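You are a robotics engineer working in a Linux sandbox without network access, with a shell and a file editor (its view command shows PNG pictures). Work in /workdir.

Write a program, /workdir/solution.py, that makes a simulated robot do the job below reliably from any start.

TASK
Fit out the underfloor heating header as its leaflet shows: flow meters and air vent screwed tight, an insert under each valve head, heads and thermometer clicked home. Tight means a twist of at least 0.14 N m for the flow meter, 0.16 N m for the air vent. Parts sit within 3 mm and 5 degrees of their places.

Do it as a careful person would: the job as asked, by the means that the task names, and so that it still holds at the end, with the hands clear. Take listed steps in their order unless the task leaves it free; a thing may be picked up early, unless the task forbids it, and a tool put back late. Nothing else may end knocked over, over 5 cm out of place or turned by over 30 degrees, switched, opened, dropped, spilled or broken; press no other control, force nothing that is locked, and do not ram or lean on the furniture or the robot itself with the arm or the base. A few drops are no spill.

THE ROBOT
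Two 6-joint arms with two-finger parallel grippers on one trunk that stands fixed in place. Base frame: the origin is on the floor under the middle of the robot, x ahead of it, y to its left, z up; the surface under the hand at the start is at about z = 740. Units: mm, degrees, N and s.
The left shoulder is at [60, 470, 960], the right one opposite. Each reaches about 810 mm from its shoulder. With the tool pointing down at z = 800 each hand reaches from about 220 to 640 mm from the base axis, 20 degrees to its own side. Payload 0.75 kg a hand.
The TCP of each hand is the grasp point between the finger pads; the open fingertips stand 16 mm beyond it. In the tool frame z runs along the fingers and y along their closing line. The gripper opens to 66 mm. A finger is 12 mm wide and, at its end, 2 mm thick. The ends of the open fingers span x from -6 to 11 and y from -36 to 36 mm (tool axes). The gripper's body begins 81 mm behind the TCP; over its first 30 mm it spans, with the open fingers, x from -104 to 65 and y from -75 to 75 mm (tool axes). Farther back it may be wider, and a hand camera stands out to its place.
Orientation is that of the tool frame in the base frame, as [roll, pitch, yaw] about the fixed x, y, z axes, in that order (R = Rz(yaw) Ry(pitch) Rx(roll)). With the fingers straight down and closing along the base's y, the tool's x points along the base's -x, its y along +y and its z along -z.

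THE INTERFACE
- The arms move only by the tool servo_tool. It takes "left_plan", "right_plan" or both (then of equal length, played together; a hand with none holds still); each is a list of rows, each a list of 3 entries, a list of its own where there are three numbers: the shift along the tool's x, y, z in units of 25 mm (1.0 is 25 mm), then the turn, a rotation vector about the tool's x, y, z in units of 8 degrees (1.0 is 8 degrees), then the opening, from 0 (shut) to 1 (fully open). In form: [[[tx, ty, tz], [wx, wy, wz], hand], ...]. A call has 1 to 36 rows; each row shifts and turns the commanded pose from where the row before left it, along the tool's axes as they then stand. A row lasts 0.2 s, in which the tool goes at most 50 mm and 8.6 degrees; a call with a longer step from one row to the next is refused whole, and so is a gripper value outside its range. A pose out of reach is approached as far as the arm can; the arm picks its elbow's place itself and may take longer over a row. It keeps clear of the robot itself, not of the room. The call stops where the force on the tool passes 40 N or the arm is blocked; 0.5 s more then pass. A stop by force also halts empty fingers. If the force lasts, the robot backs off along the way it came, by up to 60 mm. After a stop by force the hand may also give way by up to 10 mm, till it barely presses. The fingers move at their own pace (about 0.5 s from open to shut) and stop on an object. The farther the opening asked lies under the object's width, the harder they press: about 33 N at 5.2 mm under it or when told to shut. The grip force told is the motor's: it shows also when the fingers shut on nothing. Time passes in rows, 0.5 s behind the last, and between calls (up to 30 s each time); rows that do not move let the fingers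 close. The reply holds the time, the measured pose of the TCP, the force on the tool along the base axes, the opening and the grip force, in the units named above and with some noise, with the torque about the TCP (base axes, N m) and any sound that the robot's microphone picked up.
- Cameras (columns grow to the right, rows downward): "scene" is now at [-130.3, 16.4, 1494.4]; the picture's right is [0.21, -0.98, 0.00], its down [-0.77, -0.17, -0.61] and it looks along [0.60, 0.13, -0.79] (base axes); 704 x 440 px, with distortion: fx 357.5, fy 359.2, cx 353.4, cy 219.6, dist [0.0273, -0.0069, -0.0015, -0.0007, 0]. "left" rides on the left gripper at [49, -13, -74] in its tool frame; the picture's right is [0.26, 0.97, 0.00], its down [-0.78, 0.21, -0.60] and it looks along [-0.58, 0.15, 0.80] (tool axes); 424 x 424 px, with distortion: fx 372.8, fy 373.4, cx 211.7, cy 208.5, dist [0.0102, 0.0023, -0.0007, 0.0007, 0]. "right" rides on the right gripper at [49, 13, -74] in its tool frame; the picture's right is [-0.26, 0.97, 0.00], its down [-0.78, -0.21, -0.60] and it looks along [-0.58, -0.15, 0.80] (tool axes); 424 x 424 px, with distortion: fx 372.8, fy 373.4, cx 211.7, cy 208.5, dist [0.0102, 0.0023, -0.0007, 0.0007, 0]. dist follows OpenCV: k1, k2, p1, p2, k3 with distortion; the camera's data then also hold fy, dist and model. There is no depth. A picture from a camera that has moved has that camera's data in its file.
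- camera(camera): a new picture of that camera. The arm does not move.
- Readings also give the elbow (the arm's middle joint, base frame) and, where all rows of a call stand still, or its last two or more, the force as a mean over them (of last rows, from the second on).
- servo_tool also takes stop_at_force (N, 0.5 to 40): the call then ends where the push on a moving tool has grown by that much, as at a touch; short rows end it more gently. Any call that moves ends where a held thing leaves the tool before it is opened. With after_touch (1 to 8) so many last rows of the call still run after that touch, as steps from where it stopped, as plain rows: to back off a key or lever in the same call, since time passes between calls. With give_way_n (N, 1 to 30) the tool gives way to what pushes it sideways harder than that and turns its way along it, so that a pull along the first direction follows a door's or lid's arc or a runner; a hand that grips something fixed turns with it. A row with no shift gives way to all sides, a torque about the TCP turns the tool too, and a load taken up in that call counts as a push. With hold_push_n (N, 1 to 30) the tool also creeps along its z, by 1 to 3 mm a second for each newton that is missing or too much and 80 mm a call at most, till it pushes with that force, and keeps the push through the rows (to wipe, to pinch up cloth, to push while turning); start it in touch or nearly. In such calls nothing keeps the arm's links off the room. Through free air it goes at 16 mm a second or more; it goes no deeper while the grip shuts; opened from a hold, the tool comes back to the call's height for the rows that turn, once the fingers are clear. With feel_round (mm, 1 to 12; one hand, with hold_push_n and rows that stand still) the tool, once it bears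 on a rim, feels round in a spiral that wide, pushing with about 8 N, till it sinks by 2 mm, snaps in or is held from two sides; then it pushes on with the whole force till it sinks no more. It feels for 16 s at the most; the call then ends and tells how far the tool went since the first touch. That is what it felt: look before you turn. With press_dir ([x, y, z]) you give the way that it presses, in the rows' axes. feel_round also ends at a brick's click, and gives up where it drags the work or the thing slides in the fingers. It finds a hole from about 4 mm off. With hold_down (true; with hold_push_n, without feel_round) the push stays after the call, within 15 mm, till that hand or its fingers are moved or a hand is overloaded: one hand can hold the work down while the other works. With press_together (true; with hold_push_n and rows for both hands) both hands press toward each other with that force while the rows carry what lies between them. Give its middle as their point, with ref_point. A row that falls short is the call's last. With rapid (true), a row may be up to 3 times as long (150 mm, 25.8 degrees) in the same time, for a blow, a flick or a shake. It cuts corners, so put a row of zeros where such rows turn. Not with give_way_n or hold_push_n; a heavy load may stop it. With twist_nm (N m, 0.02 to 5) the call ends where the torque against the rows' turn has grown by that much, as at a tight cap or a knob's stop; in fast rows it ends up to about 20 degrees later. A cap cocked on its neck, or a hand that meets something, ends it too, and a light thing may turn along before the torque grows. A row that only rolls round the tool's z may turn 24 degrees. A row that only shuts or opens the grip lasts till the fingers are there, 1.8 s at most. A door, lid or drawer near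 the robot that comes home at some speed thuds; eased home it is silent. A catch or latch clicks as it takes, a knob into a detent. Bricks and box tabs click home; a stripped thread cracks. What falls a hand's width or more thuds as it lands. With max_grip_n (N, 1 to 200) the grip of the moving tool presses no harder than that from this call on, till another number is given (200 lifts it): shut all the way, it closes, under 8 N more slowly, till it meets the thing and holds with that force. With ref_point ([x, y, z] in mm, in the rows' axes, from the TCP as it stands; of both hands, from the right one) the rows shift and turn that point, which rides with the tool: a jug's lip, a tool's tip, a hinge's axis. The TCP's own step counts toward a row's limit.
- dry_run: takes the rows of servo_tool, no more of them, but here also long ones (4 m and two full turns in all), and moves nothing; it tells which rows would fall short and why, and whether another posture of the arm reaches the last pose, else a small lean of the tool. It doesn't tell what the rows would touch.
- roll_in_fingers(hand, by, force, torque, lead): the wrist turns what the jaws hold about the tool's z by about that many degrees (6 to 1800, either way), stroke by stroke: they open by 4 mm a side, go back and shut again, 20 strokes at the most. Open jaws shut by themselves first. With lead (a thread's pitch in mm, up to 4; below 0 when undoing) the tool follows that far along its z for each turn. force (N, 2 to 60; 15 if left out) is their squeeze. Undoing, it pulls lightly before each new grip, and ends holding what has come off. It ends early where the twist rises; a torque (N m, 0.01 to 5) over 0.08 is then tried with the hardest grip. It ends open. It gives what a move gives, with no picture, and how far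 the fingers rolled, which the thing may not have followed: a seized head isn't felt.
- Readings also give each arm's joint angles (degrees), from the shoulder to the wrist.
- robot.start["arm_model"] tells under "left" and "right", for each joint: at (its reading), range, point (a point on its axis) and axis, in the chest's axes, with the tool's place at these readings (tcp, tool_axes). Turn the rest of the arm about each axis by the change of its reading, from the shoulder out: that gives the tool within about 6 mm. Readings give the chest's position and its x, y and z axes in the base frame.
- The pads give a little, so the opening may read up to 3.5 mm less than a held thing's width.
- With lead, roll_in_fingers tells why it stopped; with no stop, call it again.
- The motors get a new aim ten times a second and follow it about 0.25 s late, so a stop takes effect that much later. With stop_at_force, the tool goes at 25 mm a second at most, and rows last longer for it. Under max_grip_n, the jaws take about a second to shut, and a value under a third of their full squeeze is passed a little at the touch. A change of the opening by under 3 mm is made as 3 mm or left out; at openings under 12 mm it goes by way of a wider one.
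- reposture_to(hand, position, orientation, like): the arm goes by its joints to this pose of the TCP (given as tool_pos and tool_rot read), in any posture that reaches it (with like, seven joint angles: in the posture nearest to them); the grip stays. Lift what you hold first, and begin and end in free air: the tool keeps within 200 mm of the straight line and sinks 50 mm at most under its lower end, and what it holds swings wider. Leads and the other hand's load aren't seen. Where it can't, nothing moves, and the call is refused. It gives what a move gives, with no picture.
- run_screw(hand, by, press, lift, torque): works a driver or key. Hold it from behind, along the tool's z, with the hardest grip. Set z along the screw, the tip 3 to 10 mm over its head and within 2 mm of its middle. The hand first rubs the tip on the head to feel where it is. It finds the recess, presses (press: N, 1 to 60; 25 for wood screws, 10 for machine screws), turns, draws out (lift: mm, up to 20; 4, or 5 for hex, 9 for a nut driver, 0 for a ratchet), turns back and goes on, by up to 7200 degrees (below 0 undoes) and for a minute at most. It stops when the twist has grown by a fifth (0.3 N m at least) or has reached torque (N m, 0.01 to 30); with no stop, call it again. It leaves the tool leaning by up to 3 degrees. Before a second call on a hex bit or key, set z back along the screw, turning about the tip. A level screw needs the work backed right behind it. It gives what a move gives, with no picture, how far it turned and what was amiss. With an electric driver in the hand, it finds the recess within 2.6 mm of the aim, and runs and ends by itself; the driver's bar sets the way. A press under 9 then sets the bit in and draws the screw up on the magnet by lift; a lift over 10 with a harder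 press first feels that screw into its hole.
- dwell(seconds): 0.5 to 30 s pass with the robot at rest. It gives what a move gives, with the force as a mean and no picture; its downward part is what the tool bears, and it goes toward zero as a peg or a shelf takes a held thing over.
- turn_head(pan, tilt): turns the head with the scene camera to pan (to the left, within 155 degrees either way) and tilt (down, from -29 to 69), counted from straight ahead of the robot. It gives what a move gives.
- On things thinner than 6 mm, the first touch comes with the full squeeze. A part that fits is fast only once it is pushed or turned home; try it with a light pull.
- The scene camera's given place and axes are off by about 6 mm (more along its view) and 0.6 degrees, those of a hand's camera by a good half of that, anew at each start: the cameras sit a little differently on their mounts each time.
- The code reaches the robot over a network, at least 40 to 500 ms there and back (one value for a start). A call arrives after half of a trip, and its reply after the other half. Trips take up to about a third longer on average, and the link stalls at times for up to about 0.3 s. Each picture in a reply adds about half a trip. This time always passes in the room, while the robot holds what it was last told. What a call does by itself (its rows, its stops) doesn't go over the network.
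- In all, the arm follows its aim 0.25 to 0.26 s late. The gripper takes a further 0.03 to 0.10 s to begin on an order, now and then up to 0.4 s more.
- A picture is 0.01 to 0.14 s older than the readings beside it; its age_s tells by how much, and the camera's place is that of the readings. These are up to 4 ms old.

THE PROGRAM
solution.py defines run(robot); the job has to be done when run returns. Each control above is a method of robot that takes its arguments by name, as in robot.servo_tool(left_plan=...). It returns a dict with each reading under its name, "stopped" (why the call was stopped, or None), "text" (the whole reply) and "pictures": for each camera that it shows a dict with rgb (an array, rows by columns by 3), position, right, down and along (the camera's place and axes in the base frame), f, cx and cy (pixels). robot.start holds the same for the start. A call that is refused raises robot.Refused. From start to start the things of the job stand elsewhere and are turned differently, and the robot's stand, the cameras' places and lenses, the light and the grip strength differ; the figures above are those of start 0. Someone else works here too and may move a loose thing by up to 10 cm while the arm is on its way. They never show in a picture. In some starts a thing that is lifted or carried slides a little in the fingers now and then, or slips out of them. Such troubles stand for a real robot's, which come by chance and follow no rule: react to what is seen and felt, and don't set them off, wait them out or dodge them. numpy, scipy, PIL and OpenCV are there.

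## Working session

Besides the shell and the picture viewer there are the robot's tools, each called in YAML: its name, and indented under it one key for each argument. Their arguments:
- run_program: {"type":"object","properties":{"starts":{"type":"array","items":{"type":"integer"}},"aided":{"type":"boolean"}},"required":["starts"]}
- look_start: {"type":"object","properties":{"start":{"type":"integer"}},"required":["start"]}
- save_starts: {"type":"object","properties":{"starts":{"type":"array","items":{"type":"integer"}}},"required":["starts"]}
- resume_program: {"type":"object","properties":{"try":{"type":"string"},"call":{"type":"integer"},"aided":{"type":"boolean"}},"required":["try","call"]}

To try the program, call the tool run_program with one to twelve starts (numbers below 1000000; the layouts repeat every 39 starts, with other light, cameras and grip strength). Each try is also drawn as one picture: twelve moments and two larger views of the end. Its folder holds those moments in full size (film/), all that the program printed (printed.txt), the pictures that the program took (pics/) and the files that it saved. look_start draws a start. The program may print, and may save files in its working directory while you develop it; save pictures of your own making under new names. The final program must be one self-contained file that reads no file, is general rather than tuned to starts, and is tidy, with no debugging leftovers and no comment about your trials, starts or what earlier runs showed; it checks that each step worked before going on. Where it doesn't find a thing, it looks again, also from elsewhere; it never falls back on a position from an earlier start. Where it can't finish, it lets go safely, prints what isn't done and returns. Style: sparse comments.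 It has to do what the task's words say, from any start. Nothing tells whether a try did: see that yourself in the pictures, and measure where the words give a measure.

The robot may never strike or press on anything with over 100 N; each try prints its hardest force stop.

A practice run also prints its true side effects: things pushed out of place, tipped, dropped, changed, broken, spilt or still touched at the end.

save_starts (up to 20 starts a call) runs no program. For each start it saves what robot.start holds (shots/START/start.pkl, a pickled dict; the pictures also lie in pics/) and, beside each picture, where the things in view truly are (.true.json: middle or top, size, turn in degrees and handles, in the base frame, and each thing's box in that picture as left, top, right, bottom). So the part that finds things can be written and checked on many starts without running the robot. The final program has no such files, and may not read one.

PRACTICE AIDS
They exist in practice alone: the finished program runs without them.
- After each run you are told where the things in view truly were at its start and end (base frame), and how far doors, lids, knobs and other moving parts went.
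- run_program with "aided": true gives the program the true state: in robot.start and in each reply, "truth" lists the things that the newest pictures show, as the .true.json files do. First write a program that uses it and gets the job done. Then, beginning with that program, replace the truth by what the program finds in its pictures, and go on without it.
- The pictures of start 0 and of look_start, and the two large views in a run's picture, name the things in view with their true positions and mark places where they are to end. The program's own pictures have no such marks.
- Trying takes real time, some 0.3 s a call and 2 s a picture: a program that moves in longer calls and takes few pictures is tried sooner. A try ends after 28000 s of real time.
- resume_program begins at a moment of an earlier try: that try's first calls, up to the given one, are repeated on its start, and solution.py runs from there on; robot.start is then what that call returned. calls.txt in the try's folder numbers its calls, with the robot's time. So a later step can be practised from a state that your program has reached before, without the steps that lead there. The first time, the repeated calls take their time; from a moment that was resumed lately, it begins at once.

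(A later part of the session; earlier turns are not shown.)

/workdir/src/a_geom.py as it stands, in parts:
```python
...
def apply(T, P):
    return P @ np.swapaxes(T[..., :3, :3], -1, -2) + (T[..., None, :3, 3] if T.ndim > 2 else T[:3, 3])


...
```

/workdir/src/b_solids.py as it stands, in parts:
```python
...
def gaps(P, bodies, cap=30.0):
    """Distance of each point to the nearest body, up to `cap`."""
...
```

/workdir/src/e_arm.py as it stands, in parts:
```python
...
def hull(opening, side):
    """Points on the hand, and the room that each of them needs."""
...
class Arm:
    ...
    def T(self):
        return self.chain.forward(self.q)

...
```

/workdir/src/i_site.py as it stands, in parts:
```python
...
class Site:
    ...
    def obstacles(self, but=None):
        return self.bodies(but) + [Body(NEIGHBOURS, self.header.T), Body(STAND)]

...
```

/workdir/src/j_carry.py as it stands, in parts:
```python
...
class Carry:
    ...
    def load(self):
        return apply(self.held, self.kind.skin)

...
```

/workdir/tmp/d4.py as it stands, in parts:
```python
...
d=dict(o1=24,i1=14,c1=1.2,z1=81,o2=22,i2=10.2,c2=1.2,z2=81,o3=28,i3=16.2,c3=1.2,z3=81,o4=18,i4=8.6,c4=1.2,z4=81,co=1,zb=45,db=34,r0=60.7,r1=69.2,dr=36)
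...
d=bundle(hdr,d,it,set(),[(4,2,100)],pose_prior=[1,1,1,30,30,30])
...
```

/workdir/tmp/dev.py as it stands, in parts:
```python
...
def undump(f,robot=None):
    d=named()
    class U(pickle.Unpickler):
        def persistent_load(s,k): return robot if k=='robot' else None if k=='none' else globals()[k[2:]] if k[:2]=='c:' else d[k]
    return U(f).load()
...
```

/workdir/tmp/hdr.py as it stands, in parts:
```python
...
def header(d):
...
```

View /workdir/runs/030_start28/film.png

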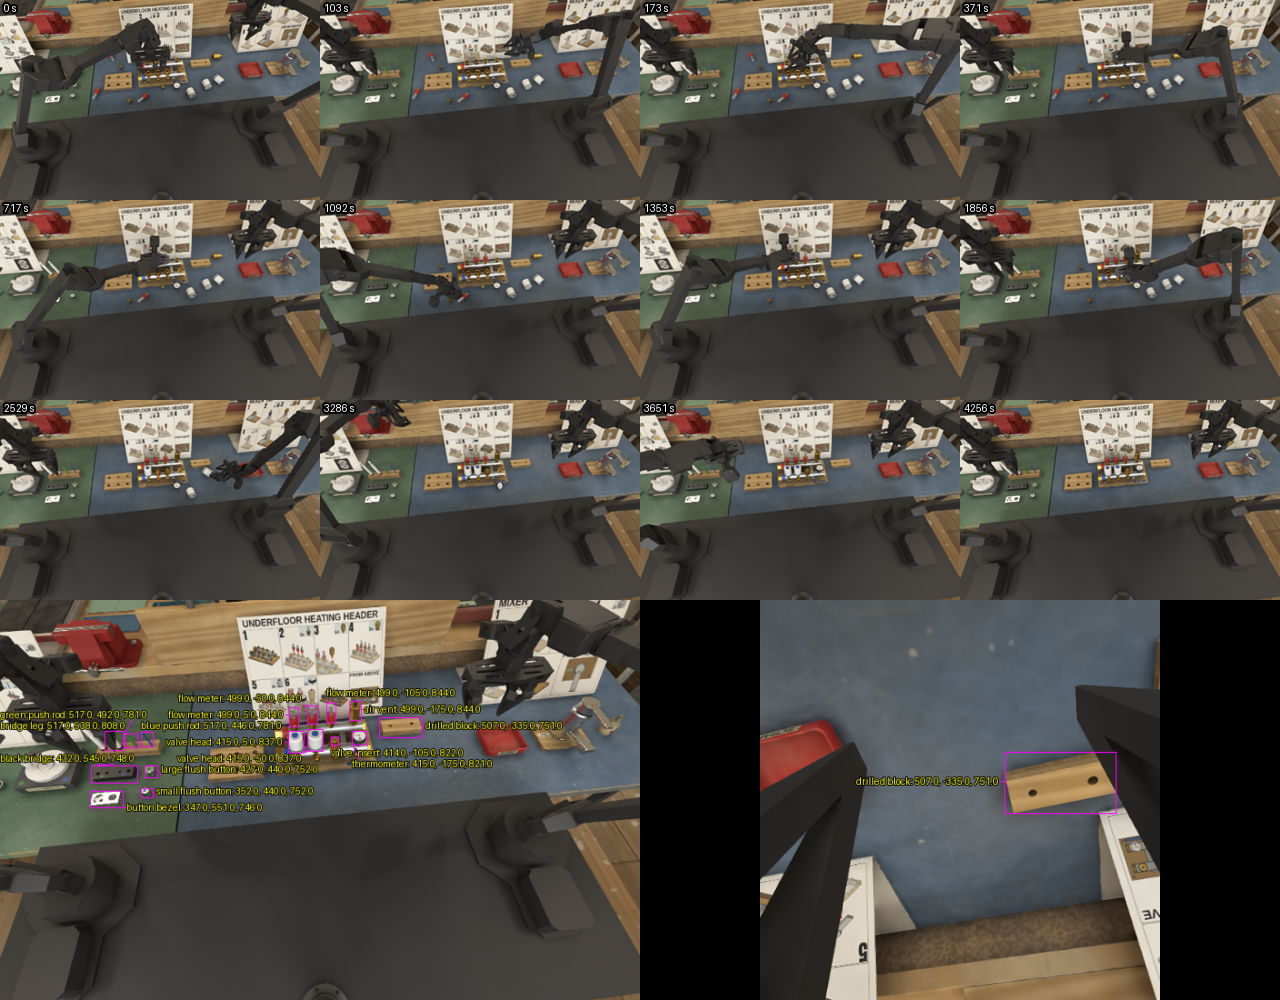

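```bash
cd /workdir && awk '$1>=1058 && $1<=1127' runs/030_start22/log.txt | cut -c1-260 | head -50; awk '$1>=1220' runs/030_start22/log.txt | cut -c1-200 | head -12; cat tmp/dev.py
```

```text
1058     header 0.38 [0.5 0.1 -0.6 0.1 -0.0 0.2]
1058    stands 0.55 [-0.6 -0.5 0.7] tilt 0.13 spin -104.12
1058 == valve head 2
1058 @ begin t 2573.60 cpu 186.90
1058  pick right [363.3 -63.7 758.3] slant 65 cost 3.40 0.01 open 14.00 False
1061   follow valve head 0.93 -0.89 1.00 [-0.4 -1.0 0.0]
1061  pick right [363.0 -64.6 758.3] slant 65 cost 2.39 0.01 open 14.00 True
1064 !! stopped in row 6 (right hand): the force on the tool passed its limit at 52 N (the readings are from after the stop); the commanded pose is now the measured one
1066   close 0.94 [0.4 0.4 0.0] 0.07
1067 !! stopped in row 3 (right hand): the force on the tool passed its limit at 40 N (the readings are from after the stop); the commanded pose is now the measured one
1068 !! stopped in row 16 (right hand): the force on the tool passed its limit at 40 N (the readings are from after the stop); the commanded pose is now the measured one
1069 !! stopped in row 18 (right hand): the force on the tool passed its limit at 40 N (the readings are from after the stop); the commanded pose is now the measured one
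1070 !! stopped in row 16 (right hand): the force on the tool passed its limit at 40 N (the readings are from after the stop); the commanded pose is now the measured one
1070 TROUBLE the arm is stopped 
1070 == valve head 2
1070 @ begin t 2611.80 cpu 195.89
1073  pick right [363.4 -64.3 758.3] slant 65 cost 3.40 0.01 open 14.00 False
1077   follow valve head 0.94 -0.89 1.00 [-0.3 -0.0 0.2]
1077  pick right [363.1 -64.3 758.5] slant 65 cost 2.39 0.01 open 14.00 True
1080 !! stopped in row 4 (right hand): the force on the tool passed its limit at 56 N (the readings are from after the stop); the commanded pose is now the measured one
1081 !! stopped in row 9 (right hand): the force on the tool passed its limit at 47 N (the readings are from after the stop); the commanded pose is now the measured one
1082 !! stopped in row 9 (right hand): the force on the tool passed its limit at 40 N (the readings are from after the stop); the commanded pose is now the measured one
1083 !! stopped in row 9 (right hand): the force on the tool passed its limit at 40 N (the readings are from after the stop); the commanded pose is now the measured one
1083 TROUBLE the arm is stopped 
1083 == valve head 2
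1083 @ begin t 2643.70 cpu 204.30
1086  pick right [363.1 -64.3 758.5] slant 65 cost 2.99 0.01 open 14.00 False
1090   follow valve head 0.92 -0.85 1.00 [0.2 0.0 -0.1]
1090  pick right [363.4 -64.3 758.4] slant 65 cost 2.80 0.01 open 14.00 True
1092 !! stopped in row 4 (right hand): the force on the tool passed its limit at 40 N (the readings are from after the stop); the commanded pose is now the measured one
1094 !! stopped in row 5 (right hand): the force on the tool passed its limit at 55 N (the readings are from after the stop); the commanded pose is now the measured one
1095 !! stopped in row 9 (right hand): the force on the tool passed its limit at 49 N (the readings are from after the stop); the commanded pose is now the measured one
1096 !! stopped in row 9 (right hand): the force on the tool passed its limit at 40 N (the readings are from after the stop); the commanded pose is now the measured one
1097 !! stopped in row 9 (right hand): the force on the tool passed its limit at 40 N (the readings are from after the stop); the commanded pose is now the measured one
1097 TROUBLE the arm is stopped 
1097 == valve head 2
1097 @ begin t 2674.20 cpu 212.56
1100  pick right [363.4 -64.3 758.4] slant 65 cost 3.40 0.01 open 14.00 False
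1104   follow valve head 0.93 -0.88 1.00 [-0.1 0.1 0.2]
1104  pick right [363.3 -64.2 758.6] slant 65 cost 2.80 0.01 open 14.00 True
1107 !! stopped in row 3 (right hand): the force on the tool passed its limit at 40 N (the readings are from after the stop); the commanded pose is now the measured one
1108 !! stopped in row 9 (right hand): the force on the tool passed its limit at 51 N (the readings are from after the stop); the commanded pose is now the measured one
1109 !! stopped in row 9 (right hand): the force on the tool passed its limit at 40 N (the readings are from after the stop); the commanded pose is now the measured one
1110 !! stopped in row 9 (right hand): the force on the tool passed its limit at 40 N (the readings are from after the stop); the commanded pose is now the measured one
1110 TROUBLE the arm is stopped 
1110 == valve head 2
1110 @ begin t 2702.80 cpu 221.10
1113  pick right [363.3 -64.2 758.6] slant 65 cost 3.40 0.01 open 14.00 False
1117   follow valve head 0.95 -0.91 1.00 [0.1 -0.1 -0.1]
1117  pick right [363.4 -64.3 758.5] slant 65 cost 2.80 0.01 open 14.00 True
1220      F 22.50 off [0.4 -0.6 0.7] bias [0.1 -0.2 0.0] [5.6 0.8 31.6] 20.60
1221      F 25.00 off [0.4 -0.6 0.7] bias [0.1 -0.2 0.0] [9.1 2.8 34.1] 20.60
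1227     header 0.42 [0.4 0.0 0.2 -0.1 -0.0 -0.1]
1227    stands 0.56 [0.1 0.4 0.1] tilt 0.22 spin -0.01
1227 == valve head 2
1227 @ begin t 2931.00 cpu 259.37
1227  pick right [363.6 -64.1 759.9] slant -90 cost 4.63 4.00 open 14.00 False
1230   follow valve head 0.91 -0.86 1.00 [-0.7 -0.3 -1.4]
1230  pick right [362.8 -64.4 758.5] slant -90 cost 4.06 4.00 open 14.00 True
1234   close 0.84 [-0.1 -0.1 -0.1] 0.07
1236   at grip [0.9 0.0 0.3 0.0 -0.0 0.3]
1238   shut 38.70 32.50
import pickle,time,os,traceback,json
np.set_printoptions(suppress=True,linewidth=220,precision=2)
DEV={}
class Tap:
    """dev: logs all calls"""
    def __init__(s,robot,n=0): s._r=robot; s.start=robot.start; s.Refused=robot.Refused; s.log=[]; s.n=n; s.t=0; s.truth=None
    def __getattr__(s,k):
        f=getattr(s._r,k)
        def g(**a):
            r=f(**a); s.n+=1; s.t=r.get('t',s.t); s.truth=r.get('truth',s.truth)
            s.log.append((s.n,k,a,{x:y for x,y in r.items() if x!='pictures'}))
            if k!='camera':
                extra=[l for l in r['text'].split('\n') if l.strip() and not l.startswith(('t:','left_','right_','left joints','right joints','chest','head pan','truth','stops so far'))]
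                if extra: dbg('!!',' | '.join(extra)[:300])
            if s.n>DEV.get('most',3500): raise SystemExit
            return r
        return g
def fmt(x):
    if isinstance(x,(float,np.floating)): return '%.2f'%x
    if isinstance(x,(np.ndarray,list)) and np.ndim(x)==1 and len(x) and not isinstance(x[0],str): return '['+' '.join('%.1f'%v for v in x)+']'
    return str(x)
def dbg(*a):
    if 'log' in DEV: print('%d'%DEV['robot'].n,*map(fmt,a),file=DEV['log'],flush=True)
def dbg_set(o,**k): o.__dict__.update(k)
def named():
    d={k:globals()[k] for k in('HEADER','LEAFLET','BENCH','NEIGHBOURS','STAND')}
    for i,k in enumerate(KINDS): d['k%d'%i]=k; d['p%d'%i]=k.pieces
    for i,k in enumerate(BLOCKS): d['b%d'%i]=k
    return d
def dump(obj,f,light=False):
    ids={id(v):k for k,v in named().items()}
    class P(pickle.Pickler):
        def persistent_id(s,o):
            if isinstance(o,Tap): return 'robot'
            if isinstance(o,type) and globals().get(o.__name__) is o and o.__module__==Arm.__module__: return 'c:'+o.__name__
            if isinstance(o,np.ndarray) and o.ndim==3 and o.dtype==np.float32 and o.shape[0]>400: return 'none'
            return ids.get(id(o))
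    P(f).dump(obj)
def undump(f,robot=None):
    d=named()
    class U(pickle.Unpickler):
        def persistent_load(s,k): return robot if k=='robot' else None if k=='none' else globals()[k[2:]] if k[:2]=='c:' else d[k]
    return U(f).load()
def snap(tag,views,bodies,others=()):
    if 'snaps' in DEV: dump((DEV['robot'].n,tag,views,bodies,others),DEV['snaps']); DEV['snaps'].flush()
def dbg_point(job,tag):
    if "fetch" in job.__dict__: return
    r=DEV['robot']; os.makedirs('state',exist_ok=True); dump(job,open('state/%d.pkl'%r.n,'wb')); dbg('@',tag,'t',r.t,'cpu',time.process_time())
def dev_run(robot,body):
    resumed='arm_model' not in robot.start or robot.start.get('t',0)>0
    cfg=json.load(open('/workdir/tmp/resume.json')) if resumed else {}
    robot=Tap(robot,cfg.get('call',0)); DEV.update(cfg=cfg,robot=robot,log=open('log.txt','w'),snaps=open('snaps.pkl','wb'))
    try:
        body(undump(open('/workdir/runs/%s/state/%d.pkl'%(cfg['try'],cfg['call']),'rb'),robot) if resumed else Job(robot),resumed)
    except SystemExit: pass
    except Exception:
        dbg(traceback.format_exc()); print(traceback.format_exc()[-600:])
    finally:
        dbg('END t',robot.t,'cpu',time.process_time()); pickle.dump(robot.log,open('log.pkl','wb'))
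```

```bash
cd /workdir && cat > tmp/a.py <<'E'
import pickle
L=pickle.load(open('runs/030_start28/log.pkl','rb'))
last=None
for n,k,a,r in L:
    if 998<=n<=1006: print(n,k,r.get('right_tool_pos'),r.get('right_tool_rot'),r.get('right_grip_width'),len(a.get('right_plan',[])),r.get('heard'),r.get('t'))
    if n>=965:
        v=[(t['centre'],t['tilt']) for t in r.get('truth') or [] if t['name']=='valve head' and abs(t['centre'][2]-837)>2]
        if v and v!=last: print(n,v); last=v
print(L[1002][2])
E
python3 tmp/a.py; cat runs/030_start28/printed.txt | tail -22; ls runs/030_start28/pics | sed -n '1,3p;$p'
```

```text
965 [([293.0, -226.0, 760.0], 89)]
974 [([292.0, -225.0, 760.0], 89)]
975 [([292.0, -226.0, 760.0], 89)]
976 [([286.0, -223.0, 760.0], 90)]
998 servo_tool [301.0, -224.9, 770.1] [168.1, -27.1, -164.4] 54.1 2 None 2719.6
999 servo_tool [299.4, -223.9, 769.6] [167.8, -27.2, -164.2] 39.5 1 None 2721.7
1000 servo_tool [299.4, -223.7, 769.7] [167.7, -27.2, -164.2] 39.0 1 None 2723.3
1001 servo_tool [297.7, -225.2, 829.4] [167.8, -27.1, -164.0] 39.0 12 None 2726.5
1001 [([284.0, -223.0, 820.0], 90)]
1002 camera None None None 0 None None
1002 [([284.0, -224.0, 820.0], 90)]
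1003 servo_tool [298.8, -170.3, 850.5] [144.0, -10.4, -144.7] 0.0 36 None 2730.3
1003 [([232.0, -21.0, 760.0], 90)]
1004 servo_tool [298.8, -170.3, 850.5] [144.0, -10.4, -144.7] 0.0 2 thud, thud 2731.6
1004 [([117.0, 32.0, 160.0], 90)]
1005 reposture_to [298.7, -170.4, 850.6] [144.0, -10.4, -144.7] 0.0 0 None 2732.8
1006 servo_tool [292.9, -244.6, 1021.1] [167.8, -26.7, -62.6] 0.0 18 None 2737.3
{'right_plan': [[[0.03858883480645318, -0.06638113011423229, 0.09969831556494682], [-0.023671493515353702, 0.02891481087471157, 0.0010309446538844357], 0.0], [[-0.009045275910133342, 0.3528024549283833, -0.029813014358346664], [-0.3545176973301212, -0.06646515044195281, -0.46388456156384494], 0.0], [[-0.04004863025592613, 0.34856788824781193, -0.031961056427480795], [-0.3456861779090291, -0.0963458757864877, -0.45856211594132273], 0.0], [[-0.07044974441257637, 0.34160552432654784, -0.034081840050298524], [-0.33428014344253576, -0.12520723891677238, -0.4533043656359325], 0.0], [[-0.100005227663234, 0.3319853385520588, -0.03617245129673392], [-0.3204117767699994, -0.15282181841815753, -0.44811167793275664], 0.0], [[-0.12847924891508966, 0.31979941186411337, -0.03823007211112781], [-0.30421377433125046, -0.17897440674154627, -0.4429842815302405], 0.0], [[-0.15564558304235987, 0.3051611381650127, -0.04025198367788107], [-0.28583800450493674, -0.20346388469257745, -0.4379222750734007], 0.0], [[-0.18128957419584116, 0.28820423883972923, -0.042235568941109705], [-0.2654539949502928, -0.22610494530819078, -0.43292563616816315], 0.0], [[-0.20520999760372718, 0.269081593326589, -0.044178314346859225], [-0.24324726635595775, -0.2467296519792573, -0.42799423077333815], 0.0], [[-0.22722080241158893, 0.24796389646861372, -0.046077810887413764], [-0.21941753121685617, -0.26518881775013975, -0.42312782286719663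], 0.0], [[-0.24715271930793847, 0.22503815503650912, -0.047931754537344204], [-0.19417677722479484, -0.28135319486853544, -0.41832608428813933], 0.0], [[-0.26485471803313315, 0.20050603732862554, -0.04973794617852036], [-0.16774725557338102, -0.29511446583915113, -0.41358860465223063], 0.0], [[-0.280195301358292, 0.17458209110924144, -0.05149429111709196], [-0.1403593949492043, -0.3063860294258996, -0.4089149012555458], 0.0], [[-0.2930636237219551, 0.14749184633243204, -0.05319879829891761], [-0.11224966221899278, -0.31510357722085347, -0.4043044288750119], 0.0], [[-0.30337042440886536, 0.11946982010872943, -0.054849579332208125], [-0.08365839083815431, -0.32122545853261153, -0.3997565893886094], 0.0], [[-0.31104876692222433, 0.09075744219890111, -0.05644484742386794], [-0.05482759781445103, -0.3247328334195894, -0.39527074114336136], 0.0], [[-0.3160545780228631, 0.061600919965351296, -0.05798291633538611], [-0.025998809676147018, -0.3256296156892652, -0.39084620800860753], 0.0], [[-0.3183669817603004, 0.032249062173641506, -0.05946219945749817], [0.0025890826660110657, -0.3239422095857711, -0.3864822880604358], 0.0], [[-0.3179884256903506, 0.0029510813190336193, -0.06088120909760164], [0.030701920993655766, -0.3197190456855632, -0.3821782618532278], 0.0], [[-0.31494459833854305, -0.026045605738988797, -0.06223855606427606], [0.058112310485474, -0.3130299232028322, -0.37793340024338085], 0.0], [[-0.3092841388188208, -0.05449755911445209, -0.06353294962476412], [0.08460156673449018, -0.3039651674673612, -0.373746971740234], 0.0], [[-0.30107814133381905, -0.08216745971055162, -0.06476319789824629], [0.10996156286103824, -0.29263461277121133, -0.369618249368316], 0.0], [[-0.29041945905978084, -0.10882619640025325, -0.06592820873672281], [0.1339964617019771, -0.279166422084332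, -0.36554651703465973], 0.0], [[-0.2774218136400441, -0.134254877989177, -0.06702699113111066], [0.1565243193365572, -0.2637057563101631, -0.3615310754028559], 0.0], [[-0.2622187181716481, -0.15824675204834734, -0.06805865716601148], [0.17737854755929527, -0.24641330678981174, -0.3575712472843095], 0.0], [[-0.24496222315826344, -0.1806090135088584, -0.06902242453284543], [0.19640922431831592, -0.2274637056672443, -0.35366638256390215], 0.0], [[-0.2258214964127592, -0.20116448684117358, -0.06991761959538507], [0.21348424259249896, -0.20704382949746525, -0.34981586268389864], 0.0], [[-0.204981249319585, -0.21975316669193035, -0.07074368098823924], [0.22849028967278848, -0.18535101211715505, -0.3460191047154054], 0.0], [[-0.18264002320040162, -0.2362336030157212, -0.07150016371347193], [0.24133365033172732, -0.16259118330170355, -0.34227556505121187], 0.0], [[-0.15900835076297426, -0.25048411801080417, -0.07218674368815982], [0.25194082890221753, -0.13897695010646371, -0.3385847427570285], 0.0], [[-0.1343068087451138, -0.2624038435415878, -0.07280322268188229], [0.26025898683215865, -0.11472563803401281, -0.33494618262093756], 0.0], [[-0.1087639788837214, -0.27191356920130827, -0.07334953357177255], [0.26625619382772847, -0.09005730928377276, -0.3313594779411396], 0.0], [[1.2457228862612693, 0.11856948561618992, 0.400094660707623], [-0.12993110929111268, 0.334707504015386, 0.30418971013480806], 0.0], [[0.547440481248259, 0.044821171498545025, 0.18402336580402334], [-0.057440251428059065, 0.1476138839957509, 0.13377093432893108], 0.0], [[0.5475523437953279, 0.04486629249410726, 0.1840825352386969], [-0.057472480354676794, 0.14763799030134686, 0.1337860412456481], 0.0], [[0.0, 0.0, 0.0], [2.726827620614978e-18, -3.822779223106765e-16, -2.867082104987576e-18], 0.0]], 'max_grip_n':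 200}
valve insert 2: the valve insert is not seen in its port
valve insert 1: the valve insert is not in the hand
valve head 3: the valve head is not in the hand
valve head 3: the arm was stopped on its way
valve head 3: no valve head is found that can be taken
valve head 3: no valve head is found that can be taken
valve head 3: no valve head is found that can be taken
valve head 3: no valve head is found that can be taken
valve head 3: no valve head is found that can be taken
valve head 3: no valve head is found that can be taken
valve head 3: no valve head is found that can be taken
valve head 3: no valve head is found that can be taken
Not done: valve head 3
000_left.json
000_left.png
000_right.json
996_right.png
```

```bash
cd /workdir && cat > tmp/a.py <<'E'
import pickle
L=pickle.load(open('runs/030_start22/log.pkl','rb'))
for n,k,a,r in L:
    if 1061<=n<=1083 and k!='camera': print(n,k,r.get('right_tool_pos'),r.get('right_tool_rot'),r.get('right_ft_force'),r.get('right_wrist_torque'),r.get('right_joint angles'),r.get('right_elbow'))
E
python3 tmp/a.py; cat tmp/vw.py; ls runs/030_start22/pics | grep -E "^(106|107)"
```

```text
1062 servo_tool [394.5, -80.2, 826.1] [155.7, -23.3, -172.3] [-23.5, -18.5, 16.6] [0.26, -3.28, -1.79] [37.3, 45.6, 0.0, 70.9, 33.9, 74.1, 22.0] [264.0, -314.9, 1127.0]
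1063 servo_tool [396.2, -82.4, 821.3] [156.2, -21.6, -171.8] [6.0, 3.4, 26.4] [-0.34, -4.59, -1.41] [37.5, 45.3, 0.0, 71.9, 32.8, 72.3, 21.0] [262.9, -314.9, 1128.1]
1064 servo_tool [396.9, -78.8, 819.9] [156.2, -21.0, -173.1] [-2.2, 0.0, 2.7] [0.16, -1.95, -1.19] [37.8, 45.2, 0.0, 72.3, 33.0, 70.9, 21.9] [262.1, -313.9, 1128.8]
1065 servo_tool [398.8, -77.0, 817.0] [155.8, -19.9, -173.5] [-5.6, -10.3, 33.3] [-0.09, -5.38, -2.63] [37.9, 45.1, 0.0, 72.9, 33.2, 69.1, 21.5] [261.0, -313.8, 1130.0]
1067 servo_tool [398.4, -76.2, 817.6] [156.0, -20.1, -174.0] [-0.1, 0.7, 3.5] [0.01, -1.7, -0.93] [38.0, 45.1, 0.0, 72.9, 33.2, 69.1, 22.1] [261.0, -313.0, 1129.9]
1068 servo_tool [399.3, -73.0, 816.5] [155.6, -19.6, -174.7] [-2.6, 0.0, 4.5] [0.08, -1.78, -1.03] [38.1, 45.0, 0.0, 73.3, 33.7, 67.8, 22.4] [260.0, -313.0, 1130.1]
1069 servo_tool [399.2, -73.0, 816.4] [155.4, -19.5, -174.6] [0.2, 0.6, 3.7] [-0.03, -1.62, -0.82] [38.1, 44.9, 0.0, 73.5, 33.9, 67.7, 22.1] [260.0, -313.0, 1130.1]
1070 servo_tool [399.3, -72.9, 816.2] [155.2, -19.4, -174.5] [-0.7, 0.4, 2.9] [-0.01, -1.6, -0.84] [38.1, 44.9, 0.0, 73.6, 34.0, 67.5, 21.8] [260.0, -313.0, 1130.1]
1071 servo_tool [399.3, -72.9, 816.2] [155.2, -19.4, -174.5] [-8.2, -5.0, 2.3] [0.05, -1.72, -0.88] [38.1, 44.9, 0.0, 73.6, 34.0, 67.5, 21.8] [260.0, -313.0, 1130.1]
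1072 servo_tool [399.2, -72.9, 816.2] [155.2, -19.4, -174.5] [-0.1, 0.9, 2.9] [-0.03, -1.53, -0.67] [38.1, 44.9, 0.0, 73.6, 34.0, 67.5, 21.8] [260.0, -313.0, 1130.1]
1073 servo_tool [411.1, -91.1, 851.4] [155.2, -19.6, -174.3] [-1.4, -0.3, -8.9] [0.18, -0.22, -0.14] [35.7, 41.5, 0.0, 72.7, 32.7, 72.5, 22.4] [257.8, -328.0, 1145.0]
1074 reposture_to [411.2, -91.0, 851.7] [155.2, -19.6, -174.3] [9.0, 6.2, -1.1] [-0.2, 0.21, 0.19] [35.7, 41.5, 0.0, 72.7, 32.7, 72.5, 22.3] [257.8, -328.0, 1145.0]
1075 servo_tool [398.6, -86.6, 824.1] [157.0, -22.9, -173.9] [-21.7, -18.8, 14.9] [0.27, -2.88, -1.64] [36.9, 45.2, 0.0, 71.6, 32.8, 73.4, 23.0] [264.0, -317.0, 1128.9]
1076 servo_tool [398.5, -86.4, 824.3] [157.1, -23.0, -174.1] [-2.6, -1.6, 2.0] [0.1, -1.78, -0.77] [36.9, 45.2, 0.0, 71.6, 32.8, 73.4, 23.2] [264.0, -317.0, 1128.9]
1078 servo_tool [398.5, -86.3, 824.3] [157.1, -23.0, -174.1] [-2.4, -1.9, 2.3] [0.08, -1.7, -0.76] [36.9, 45.2, 0.0, 71.6, 32.8, 73.4, 23.2] [264.0, -317.0, 1128.9]
1079 servo_tool [399.2, -86.3, 823.1] [157.0, -22.6, -174.0] [-7.6, -11.7, 27.3] [0.22, -4.85, -2.66] [36.9, 45.2, 0.0, 71.8, 32.7, 72.9, 22.9] [264.0, -317.0, 1128.9]
1080 servo_tool [399.4, -84.0, 822.4] [157.2, -22.3, -175.0] [-6.7, -3.5, 3.4] [0.16, -2.05, -1.13] [37.1, 45.1, 0.0, 72.0, 32.8, 72.1, 23.7] [262.9, -316.0, 1129.0]
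1081 servo_tool [401.0, -80.0, 820.0] [156.6, -21.1, -175.8] [0.0, 1.3, 1.9] [0.15, -1.13, -0.78] [37.4, 44.9, 0.0, 72.8, 33.2, 69.8, 23.8] [262.1, -316.1, 1131.1]
1082 servo_tool [401.7, -79.5, 819.5] [156.2, -20.7, -175.6] [1.4, 2.0, 0.0] [0.04, -0.78, -0.49] [37.4, 44.8, 0.0, 73.1, 33.4, 69.2, 23.3] [262.1, -316.1, 1131.1]
1083 servo_tool [401.8, -79.3, 819.2] [156.0, -20.5, -175.5] [-0.8, 0.4, 2.5] [0.13, -1.72, -0.93] [37.4, 44.8, 0.0, 73.3, 33.6, 69.0, 22.9] [262.1, -316.1, 1131.1]
exec(open('/workdir/tmp/lib.py').read())
_keep=(dbg,snap,dbg_set)
exec(open('/workdir/tmp/dev.py').read())
dbg,snap,dbg_set=_keep
@functools.lru_cache(None)
def picmap(run):
    f=sorted(glob.glob('/workdir/runs/%s/pics/*.png'%run),key=lambda x:int(os.path.basename(x).split('_')[0]))
    c=[int(l.split()[0]) for l in open('/workdir/runs/%s/calls.txt'%run) if l.split()[-1]=='camera']
    return dict(zip(c[::-1],f[::-1]))
def picture(run,call,name):
    f=picmap(run)[call]; assert name in f
    return cv2.imread(f)[...,::-1]
def revive(run,v):
    if v.rgb is None: v.rgb=cv2.GaussianBlur(picture(run,v.call,v.name).astype(np.float32),(0,0),.6)
    return v
def snaps(run):
    out=[]; f=open('/workdir/runs/%s/snaps.pkl'%run,'rb')
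    while True:
        try: out.append(undump(f))
        except (EOFError,pickle.UnpicklingError): return out
def calls(run): return pickle.load(open('/workdir/runs/%s/log.pkl'%run,'rb'))
def show(run,ns,s=1.5,cols=3,raw=False):
    S=snaps(run); ims=[]
    for n in ns:
        here=[x for x in S if x[0]==n]
        for _,tag,views,bodies,others in here[-1:]:
            for v in views:
                revive(run,v)
                if raw: ims.append(overlay(v,[],(),s,text=str(n)))
                ims.append(overlay(v,bodies,[o for o in others],s,text='%d %s'%(v.call,tag)))
    return ims
if __name__=='__main__' and sys.argv[0].endswith('vw.py'):
    a=sys.argv; opt=dict(x.split('=') for x in a[2:] if '=' in x)
    sheet(show(a[1],[int(x) for x in a[2:] if '=' not in x],float(opt.get('s',1.2)),raw='raw' in opt),int(opt.get('c',3)))
1060_right.json
1060_right.png
1063_right.json
1063_right.png
1067_right.json
1067_right.png
1074_right.json
1074_right.png
1076_right.json
1076_right.png
1078_right.json
1078_right.png
```

```bash
cd /workdir && export OMP_NUM_THREADS=1 OPENBLAS_NUM_THREADS=1 && cat > tmp/a.py <<'E'
exec(open('/workdir/tmp/vw.py').read())
for n in (1070,1083,1097,1110):
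    job=undump(open('runs/030_start22/state/%d.pkl'%n,'rb'))
    site=job.site; arm=site.arms[1]
    print(n,arm.T[:3].round(2).tolist(), arm.q, arm.offset, site.header.T[:3,3])
    P,need=hull(round(arm.width),arm.side)
    W=apply(arm.T,P)
    for b in site.obstacles():
        g=gaps(W,[b],80); k=g.argmin()
        if g[k]<60: print('  ',getattr(b,'kind',None) and b.kind.name, b.T[:3,3], g[k], P[k], W[k])
E
python3 tmp/a.py; cat tmp/lib.py | head -60
```

```text
1070 [[-0.94, 0.02, -0.33, 395.54], [-0.11, 0.92, 0.37, -67.1], [0.31, 0.39, -0.87, 812.13]] [39.3  45.17 73.46 32.86 66.33 21.7 ] [ 1.19  0.26 -0.13 -1.1  -1.09 -0.19] [505.15 -73.76 738.28]
   None [505.15 -73.76 738.28] 18 [-27. -31. -42.] [ 434.17 -108.39  828.15]
   None [505.15 -73.76 738.28] 47 [ -2.4 -28.8  16.2] [391.92 -87.29 786.11]
   flow meter [547.43 -98.71 806.27] 5 [-109.    0. -119.] [537.46 -99.63 881.71]
   flow meter [546.74 -43.36 805.87] 31 [-98.  23. -99.] [520.98 -72.18 876.72]
   air vent [ 548.12 -168.32  806.56] 34 [-109.  -23. -119.] [ 537.   -120.81  872.75]
   valve insert [463.44 -99.24 802.3 ] 19 [-27. -31. -52.] [ 437.44 -112.13  836.83]
   valve insert [462.85 -44.2  802.25] 28 [-27.  31. -42.] [435.41 -51.3  852.31]
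   valve insert [462.3   10.69 802.23] 49 [-27.  54. -42.] [435.87 -30.13 861.28]
   valve head [462.05  10.73 808.98] 28 [-27.  54. -42.] [435.87 -30.13 861.28]
   valve head [462.28 -44.72 809.01] 6 [-27.   42.5 -42. ] [435.64 -40.71 856.8 ]
   valve head [335.42 -63.84 757.98] 17 [ -0.42 -27.    16.2 ] [390.09 -85.85 787.43]
   thermometer [ 343.72 -139.93  737.56] 50 [  7.5 -28.8  16.2] [382.57 -88.38 789.17]
1083 [[-0.94, 0.04, -0.34, 398.17], [-0.09, 0.93, 0.37, -73.48], [0.33, 0.38, -0.87, 815.09]] [38.57 45.02 73.13 32.42 67.82 22.8 ] [ 1.19  0.26 -0.13 -1.1  -1.09 -0.19] [505.15 -73.76 738.28]
   None [505.15 -73.76 738.28] 20 [-27. -31. -42.] [ 436.53 -115.04  831.05]
   None [505.15 -73.76 738.28] 51 [ -2.4 -27.   16.2] [393.9  -92.33 790.12]
   flow meter [547.43 -98.71 806.27] 6 [-109.    0. -119.] [ 540.86 -106.87  882.65]
   flow meter [546.74 -43.36 805.87] 34 [-98.  23. -99.] [524.66 -79.28 877.53]
   air vent [ 548.12 -168.32  806.56] 26 [-109.  -23. -119.] [ 539.96 -128.17  874.02]
   valve insert [463.44 -99.24 802.3 ] 20 [-27. -31. -42.] [ 436.53 -115.04  831.05]
   valve insert [462.85 -44.2  802.25] 29 [-27.  31. -42.] [438.95 -57.62 854.32]
   valve insert [462.3   10.69 802.23] 53 [-17.96  48.12 -27.4 ] [426.19 -37.26 851.04]
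   valve head [462.05  10.73 808.98] 32 [-27.  54. -42.] [439.85 -36.32 862.95]
   valve head [462.28 -44.72 809.01] 4 [-27.   42.5 -42. ] [439.4  -46.97 858.63]
   valve head [335.15 -63.88 758.13] 24 [ -0.42 -27.    16.2 ] [392.04 -92.52 790.77]
   thermometer [ 343.72 -139.93  737.56] 49 [  5.52 -28.8   16.2 ] [386.38 -94.74 792.03]
1097 [[-0.94, 0.04, -0.34, 398.18], [-0.09, 0.93, 0.36, -74.27], [0.33, 0.37, -0.87, 815.47]] [38.5  45.1  72.9  32.29 68.29 23.29] [ 1.19  0.26 -0.13 -1.1  -1.09 -0.19] [505.15 -73.76 738.28]
   None [505.15 -73.76 738.28] 21 [-27. -31. -42.] [ 436.5  -115.89  831.41]
   None [505.15 -73.76 738.28] 51 [ -2.4 -28.8  16.2] [393.61 -94.92 789.97]
   flow meter [547.43 -98.71 806.27] 6 [-109.    0. -119.] [ 541.19 -107.82  882.3 ]
   flow meter [546.74 -43.36 805.87] 35 [-98.  23. -99.] [525.06 -80.19 877.13]
   air vent [ 548.12 -168.32  806.56] 25 [-109.  -23. -119.] [ 540.16 -129.16  873.79]
   valve insert [463.44 -99.24 802.3 ] 20 [-27. -31. -42.] [ 436.5  -115.89  831.41]
   valve insert [462.85 -44.2  802.25] 29 [-27.  31. -42.] [439.28 -58.35 854.35]
   valve insert [462.3   10.69 802.23] 53 [-17.96  48.12 -27.4 ] [426.57 -37.97 851.04]
   valve head [462.05  10.73 808.98] 32 [-27.  54. -42.] [440.31 -37.01 862.86]
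   valve head [462.28 -44.72 809.01] 3 [-27.   42.5 -42. ] [439.79 -47.68 858.6 ]
   valve head [335.37 -63.85 758.07] 25 [ -2.4 -27.   16.2] [393.69 -93.25 790.63]
   thermometer [ 343.72 -139.93  737.56] 48 [  7.5 -28.8  16.2] [384.31 -95.79 793.27]
1110 [[-0.94, 0.05, -0.34, 399.6], [-0.08, 0.93, 0.36, -74.55], [0.33, 0.37, -0.87, 816.78]] [38.39 44.99 72.81 32.25 68.28 23.53] [ 1.19  0.26 -0.13 -1.1  -1.09 -0.19] [505.15 -73.76 738.28]
   None [505.15 -73.76 738.28] 21 [-27. -31. -42.] [ 437.67 -116.36  832.78]
   None [505.15 -73.76 738.28] 52 [ -2.4 -28.8  16.2] [394.96 -95.16 791.27]
   flow meter [547.43 -98.71 806.27] 8 [-109.    0. -119.] [ 542.31 -108.86  883.85]
   flow meter [546.74 -43.36 805.87] 35 [-98.  23. -99.] [526.33 -81.15 878.67]
   air vent [ 548.12 -168.32  806.56] 25 [-109.  -23. -119.] [ 541.18 -130.19  875.34]
   valve insert [463.44 -99.24 802.3 ] 20 [-27. -31. -42.] [ 437.67 -116.36  832.78]
   valve insert [462.85 -44.2  802.25] 29 [-27.   42.5 -42. ] [441.27 -48.18 860.  ]
   valve insert [462.3   10.69 802.23] 53 [-17.96  48.12 -27.4 ] [428.11 -38.4  852.41]
   valve head [462.05  10.73 808.98] 32 [-27.  54. -42.] [441.84 -37.51 864.26]
   valve head [462.28 -44.72 809.01] 4 [-27.   42.5 -42. ] [441.27 -48.18 860.  ]
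   valve head [335.3  -63.79 758.31] 26 [  1.56 -27.    16.2 ] [391.33 -93.82 793.25]
   thermometer [ 343.72 -139.93  737.56] 50 [  5.52 -28.8   16.2 ] [387.52 -95.82 793.9 ]
import glob,pickle,sys,time,json,os,warnings
def dbg(*a): pass
def snap(*a): pass
def dbg_set(o,**k): o.__dict__.update(k)
for _f in sorted(glob.glob('/workdir/src/*.py')): exec(compile(open(_f).read(),_f,'exec'))
np.set_printoptions(suppress=True,linewidth=220,precision=2)
def canvas(view,s=2,gamma=.75):
    return cv2.resize((255*np.clip(view.rgb/255,0,1)**gamma).astype(np.uint8),None,fx=s,fy=s,interpolation=cv2.INTER_CUBIC)
def dots(im,uv,s,col=(0,255,0)):
    col=np.broadcast_to(col,(len(uv),3))
    for p,c in zip(uv,col):
        x,y=((p+.5)*s-.5).round().astype(int)
        if 0<=x<im.shape[1]-1 and 0<=y<im.shape[0]-1: im[y:y+1+(s>2.5),x:x+1+(s>2.5)]=c
    return im
def sheet(ims,cols,f='/workdir/tmp/a.png'):
    H=max(i.shape[0] for i in ims);W=max(i.shape[1] for i in ims)
    ims=[cv2.copyMakeBorder(np.ascontiguousarray(i),0,H-i.shape[0],0,W-i.shape[1],0) for i in ims]
    while len(ims)%cols: ims.append(np.zeros((H,W,3),np.uint8))
    cv2.imwrite(f,np.vstack([np.hstack(ims[i:i+cols]) for i in range(0,len(ims),cols)])[...,::-1])
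def overlay(view,bodies,others=(),s=2,rot=True,text=''):
    im=canvas(view,s)
    for b in bodies:
        o=Outline(view,b,[x for x in list(bodies)+list(others) if x is not b],2.0); dots(im,o.uv,s,np.where(o.plain[:,None],(255,0,255),(0,255,0)))
    if rot and im.shape[0]==im.shape[1]: im=im[::-1,::-1].copy()
    cv2.putText(im,text,(3,16),0,.55,(255,255,0),1)
    return im
def mkview(d):
    v=View.__new__(View); v.__dict__.update(d); return v
def trace(log,name,start):
    """per servo call: commanded joints, measured joints, reply"""
    ch=Chain(start['arm_model'][name],start['chest position']); out=[]; C=None
    rd=lambda r:pose(Rotation.from_euler('xyz',r[name+'_tool_rot'],degrees=True).as_matrix(),r[name+'_tool_pos'])
    for i,(k,a,r) in enumerate(log):
        if k=='reposture_to' and a['hand']==name: C=pose(Rotation.from_euler('xyz',a['orientation'],degrees=True).as_matrix(),a['position'])
        elif k=='servo_tool' and name+'_plan' in a:
            for t,w,h in a[name+'_plan']: C=C@twist(np.r_[np.array(t)*25,np.array(w)*8])
        else: continue
        out.append((i,ch.inverse(C),ch.inverse(rd(r)),r,a))
    return ch,out
def survey_data(s,run='015'):
    x,guess,log,truth,start,cal,H=pickle.load(open(f'/workdir/runs/{run}_start{s}/log.pkl','rb'))
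    out=[]; things={}
    for tag,name,d,ang,w,tr in log:
        d=dict(d); d['rgb']=d['rgb'].astype(np.float32); v=mkview(d)
        for t in tr or []: things[tuple(t['centre'])]=t
        if tag!='scene':
            off,m=cal[name=='right']; T=Chain(start['arm_model'][name],start['chest position']).forward(ang+off); v=v.moved(T@m,[Body(fingers(w,-62,.5),T)])
        out.append((tag,v))
    return out,list(things.values()),H,start,cal
S12=[0,1,2,3,8,9,14,15,24,25,29,36]
def gt(s):
    res,blocks,M=pickle.load(open(f'/workdir/tmp/gt{s}.pkl','rb'))
    return [(KINDS[k],T) for k,T,t in res],[Body([box(WOOD,(-b/2,b/2),(-a/2,a/2),(0,h))],T) for (a,b,h),T in blocks],M
```

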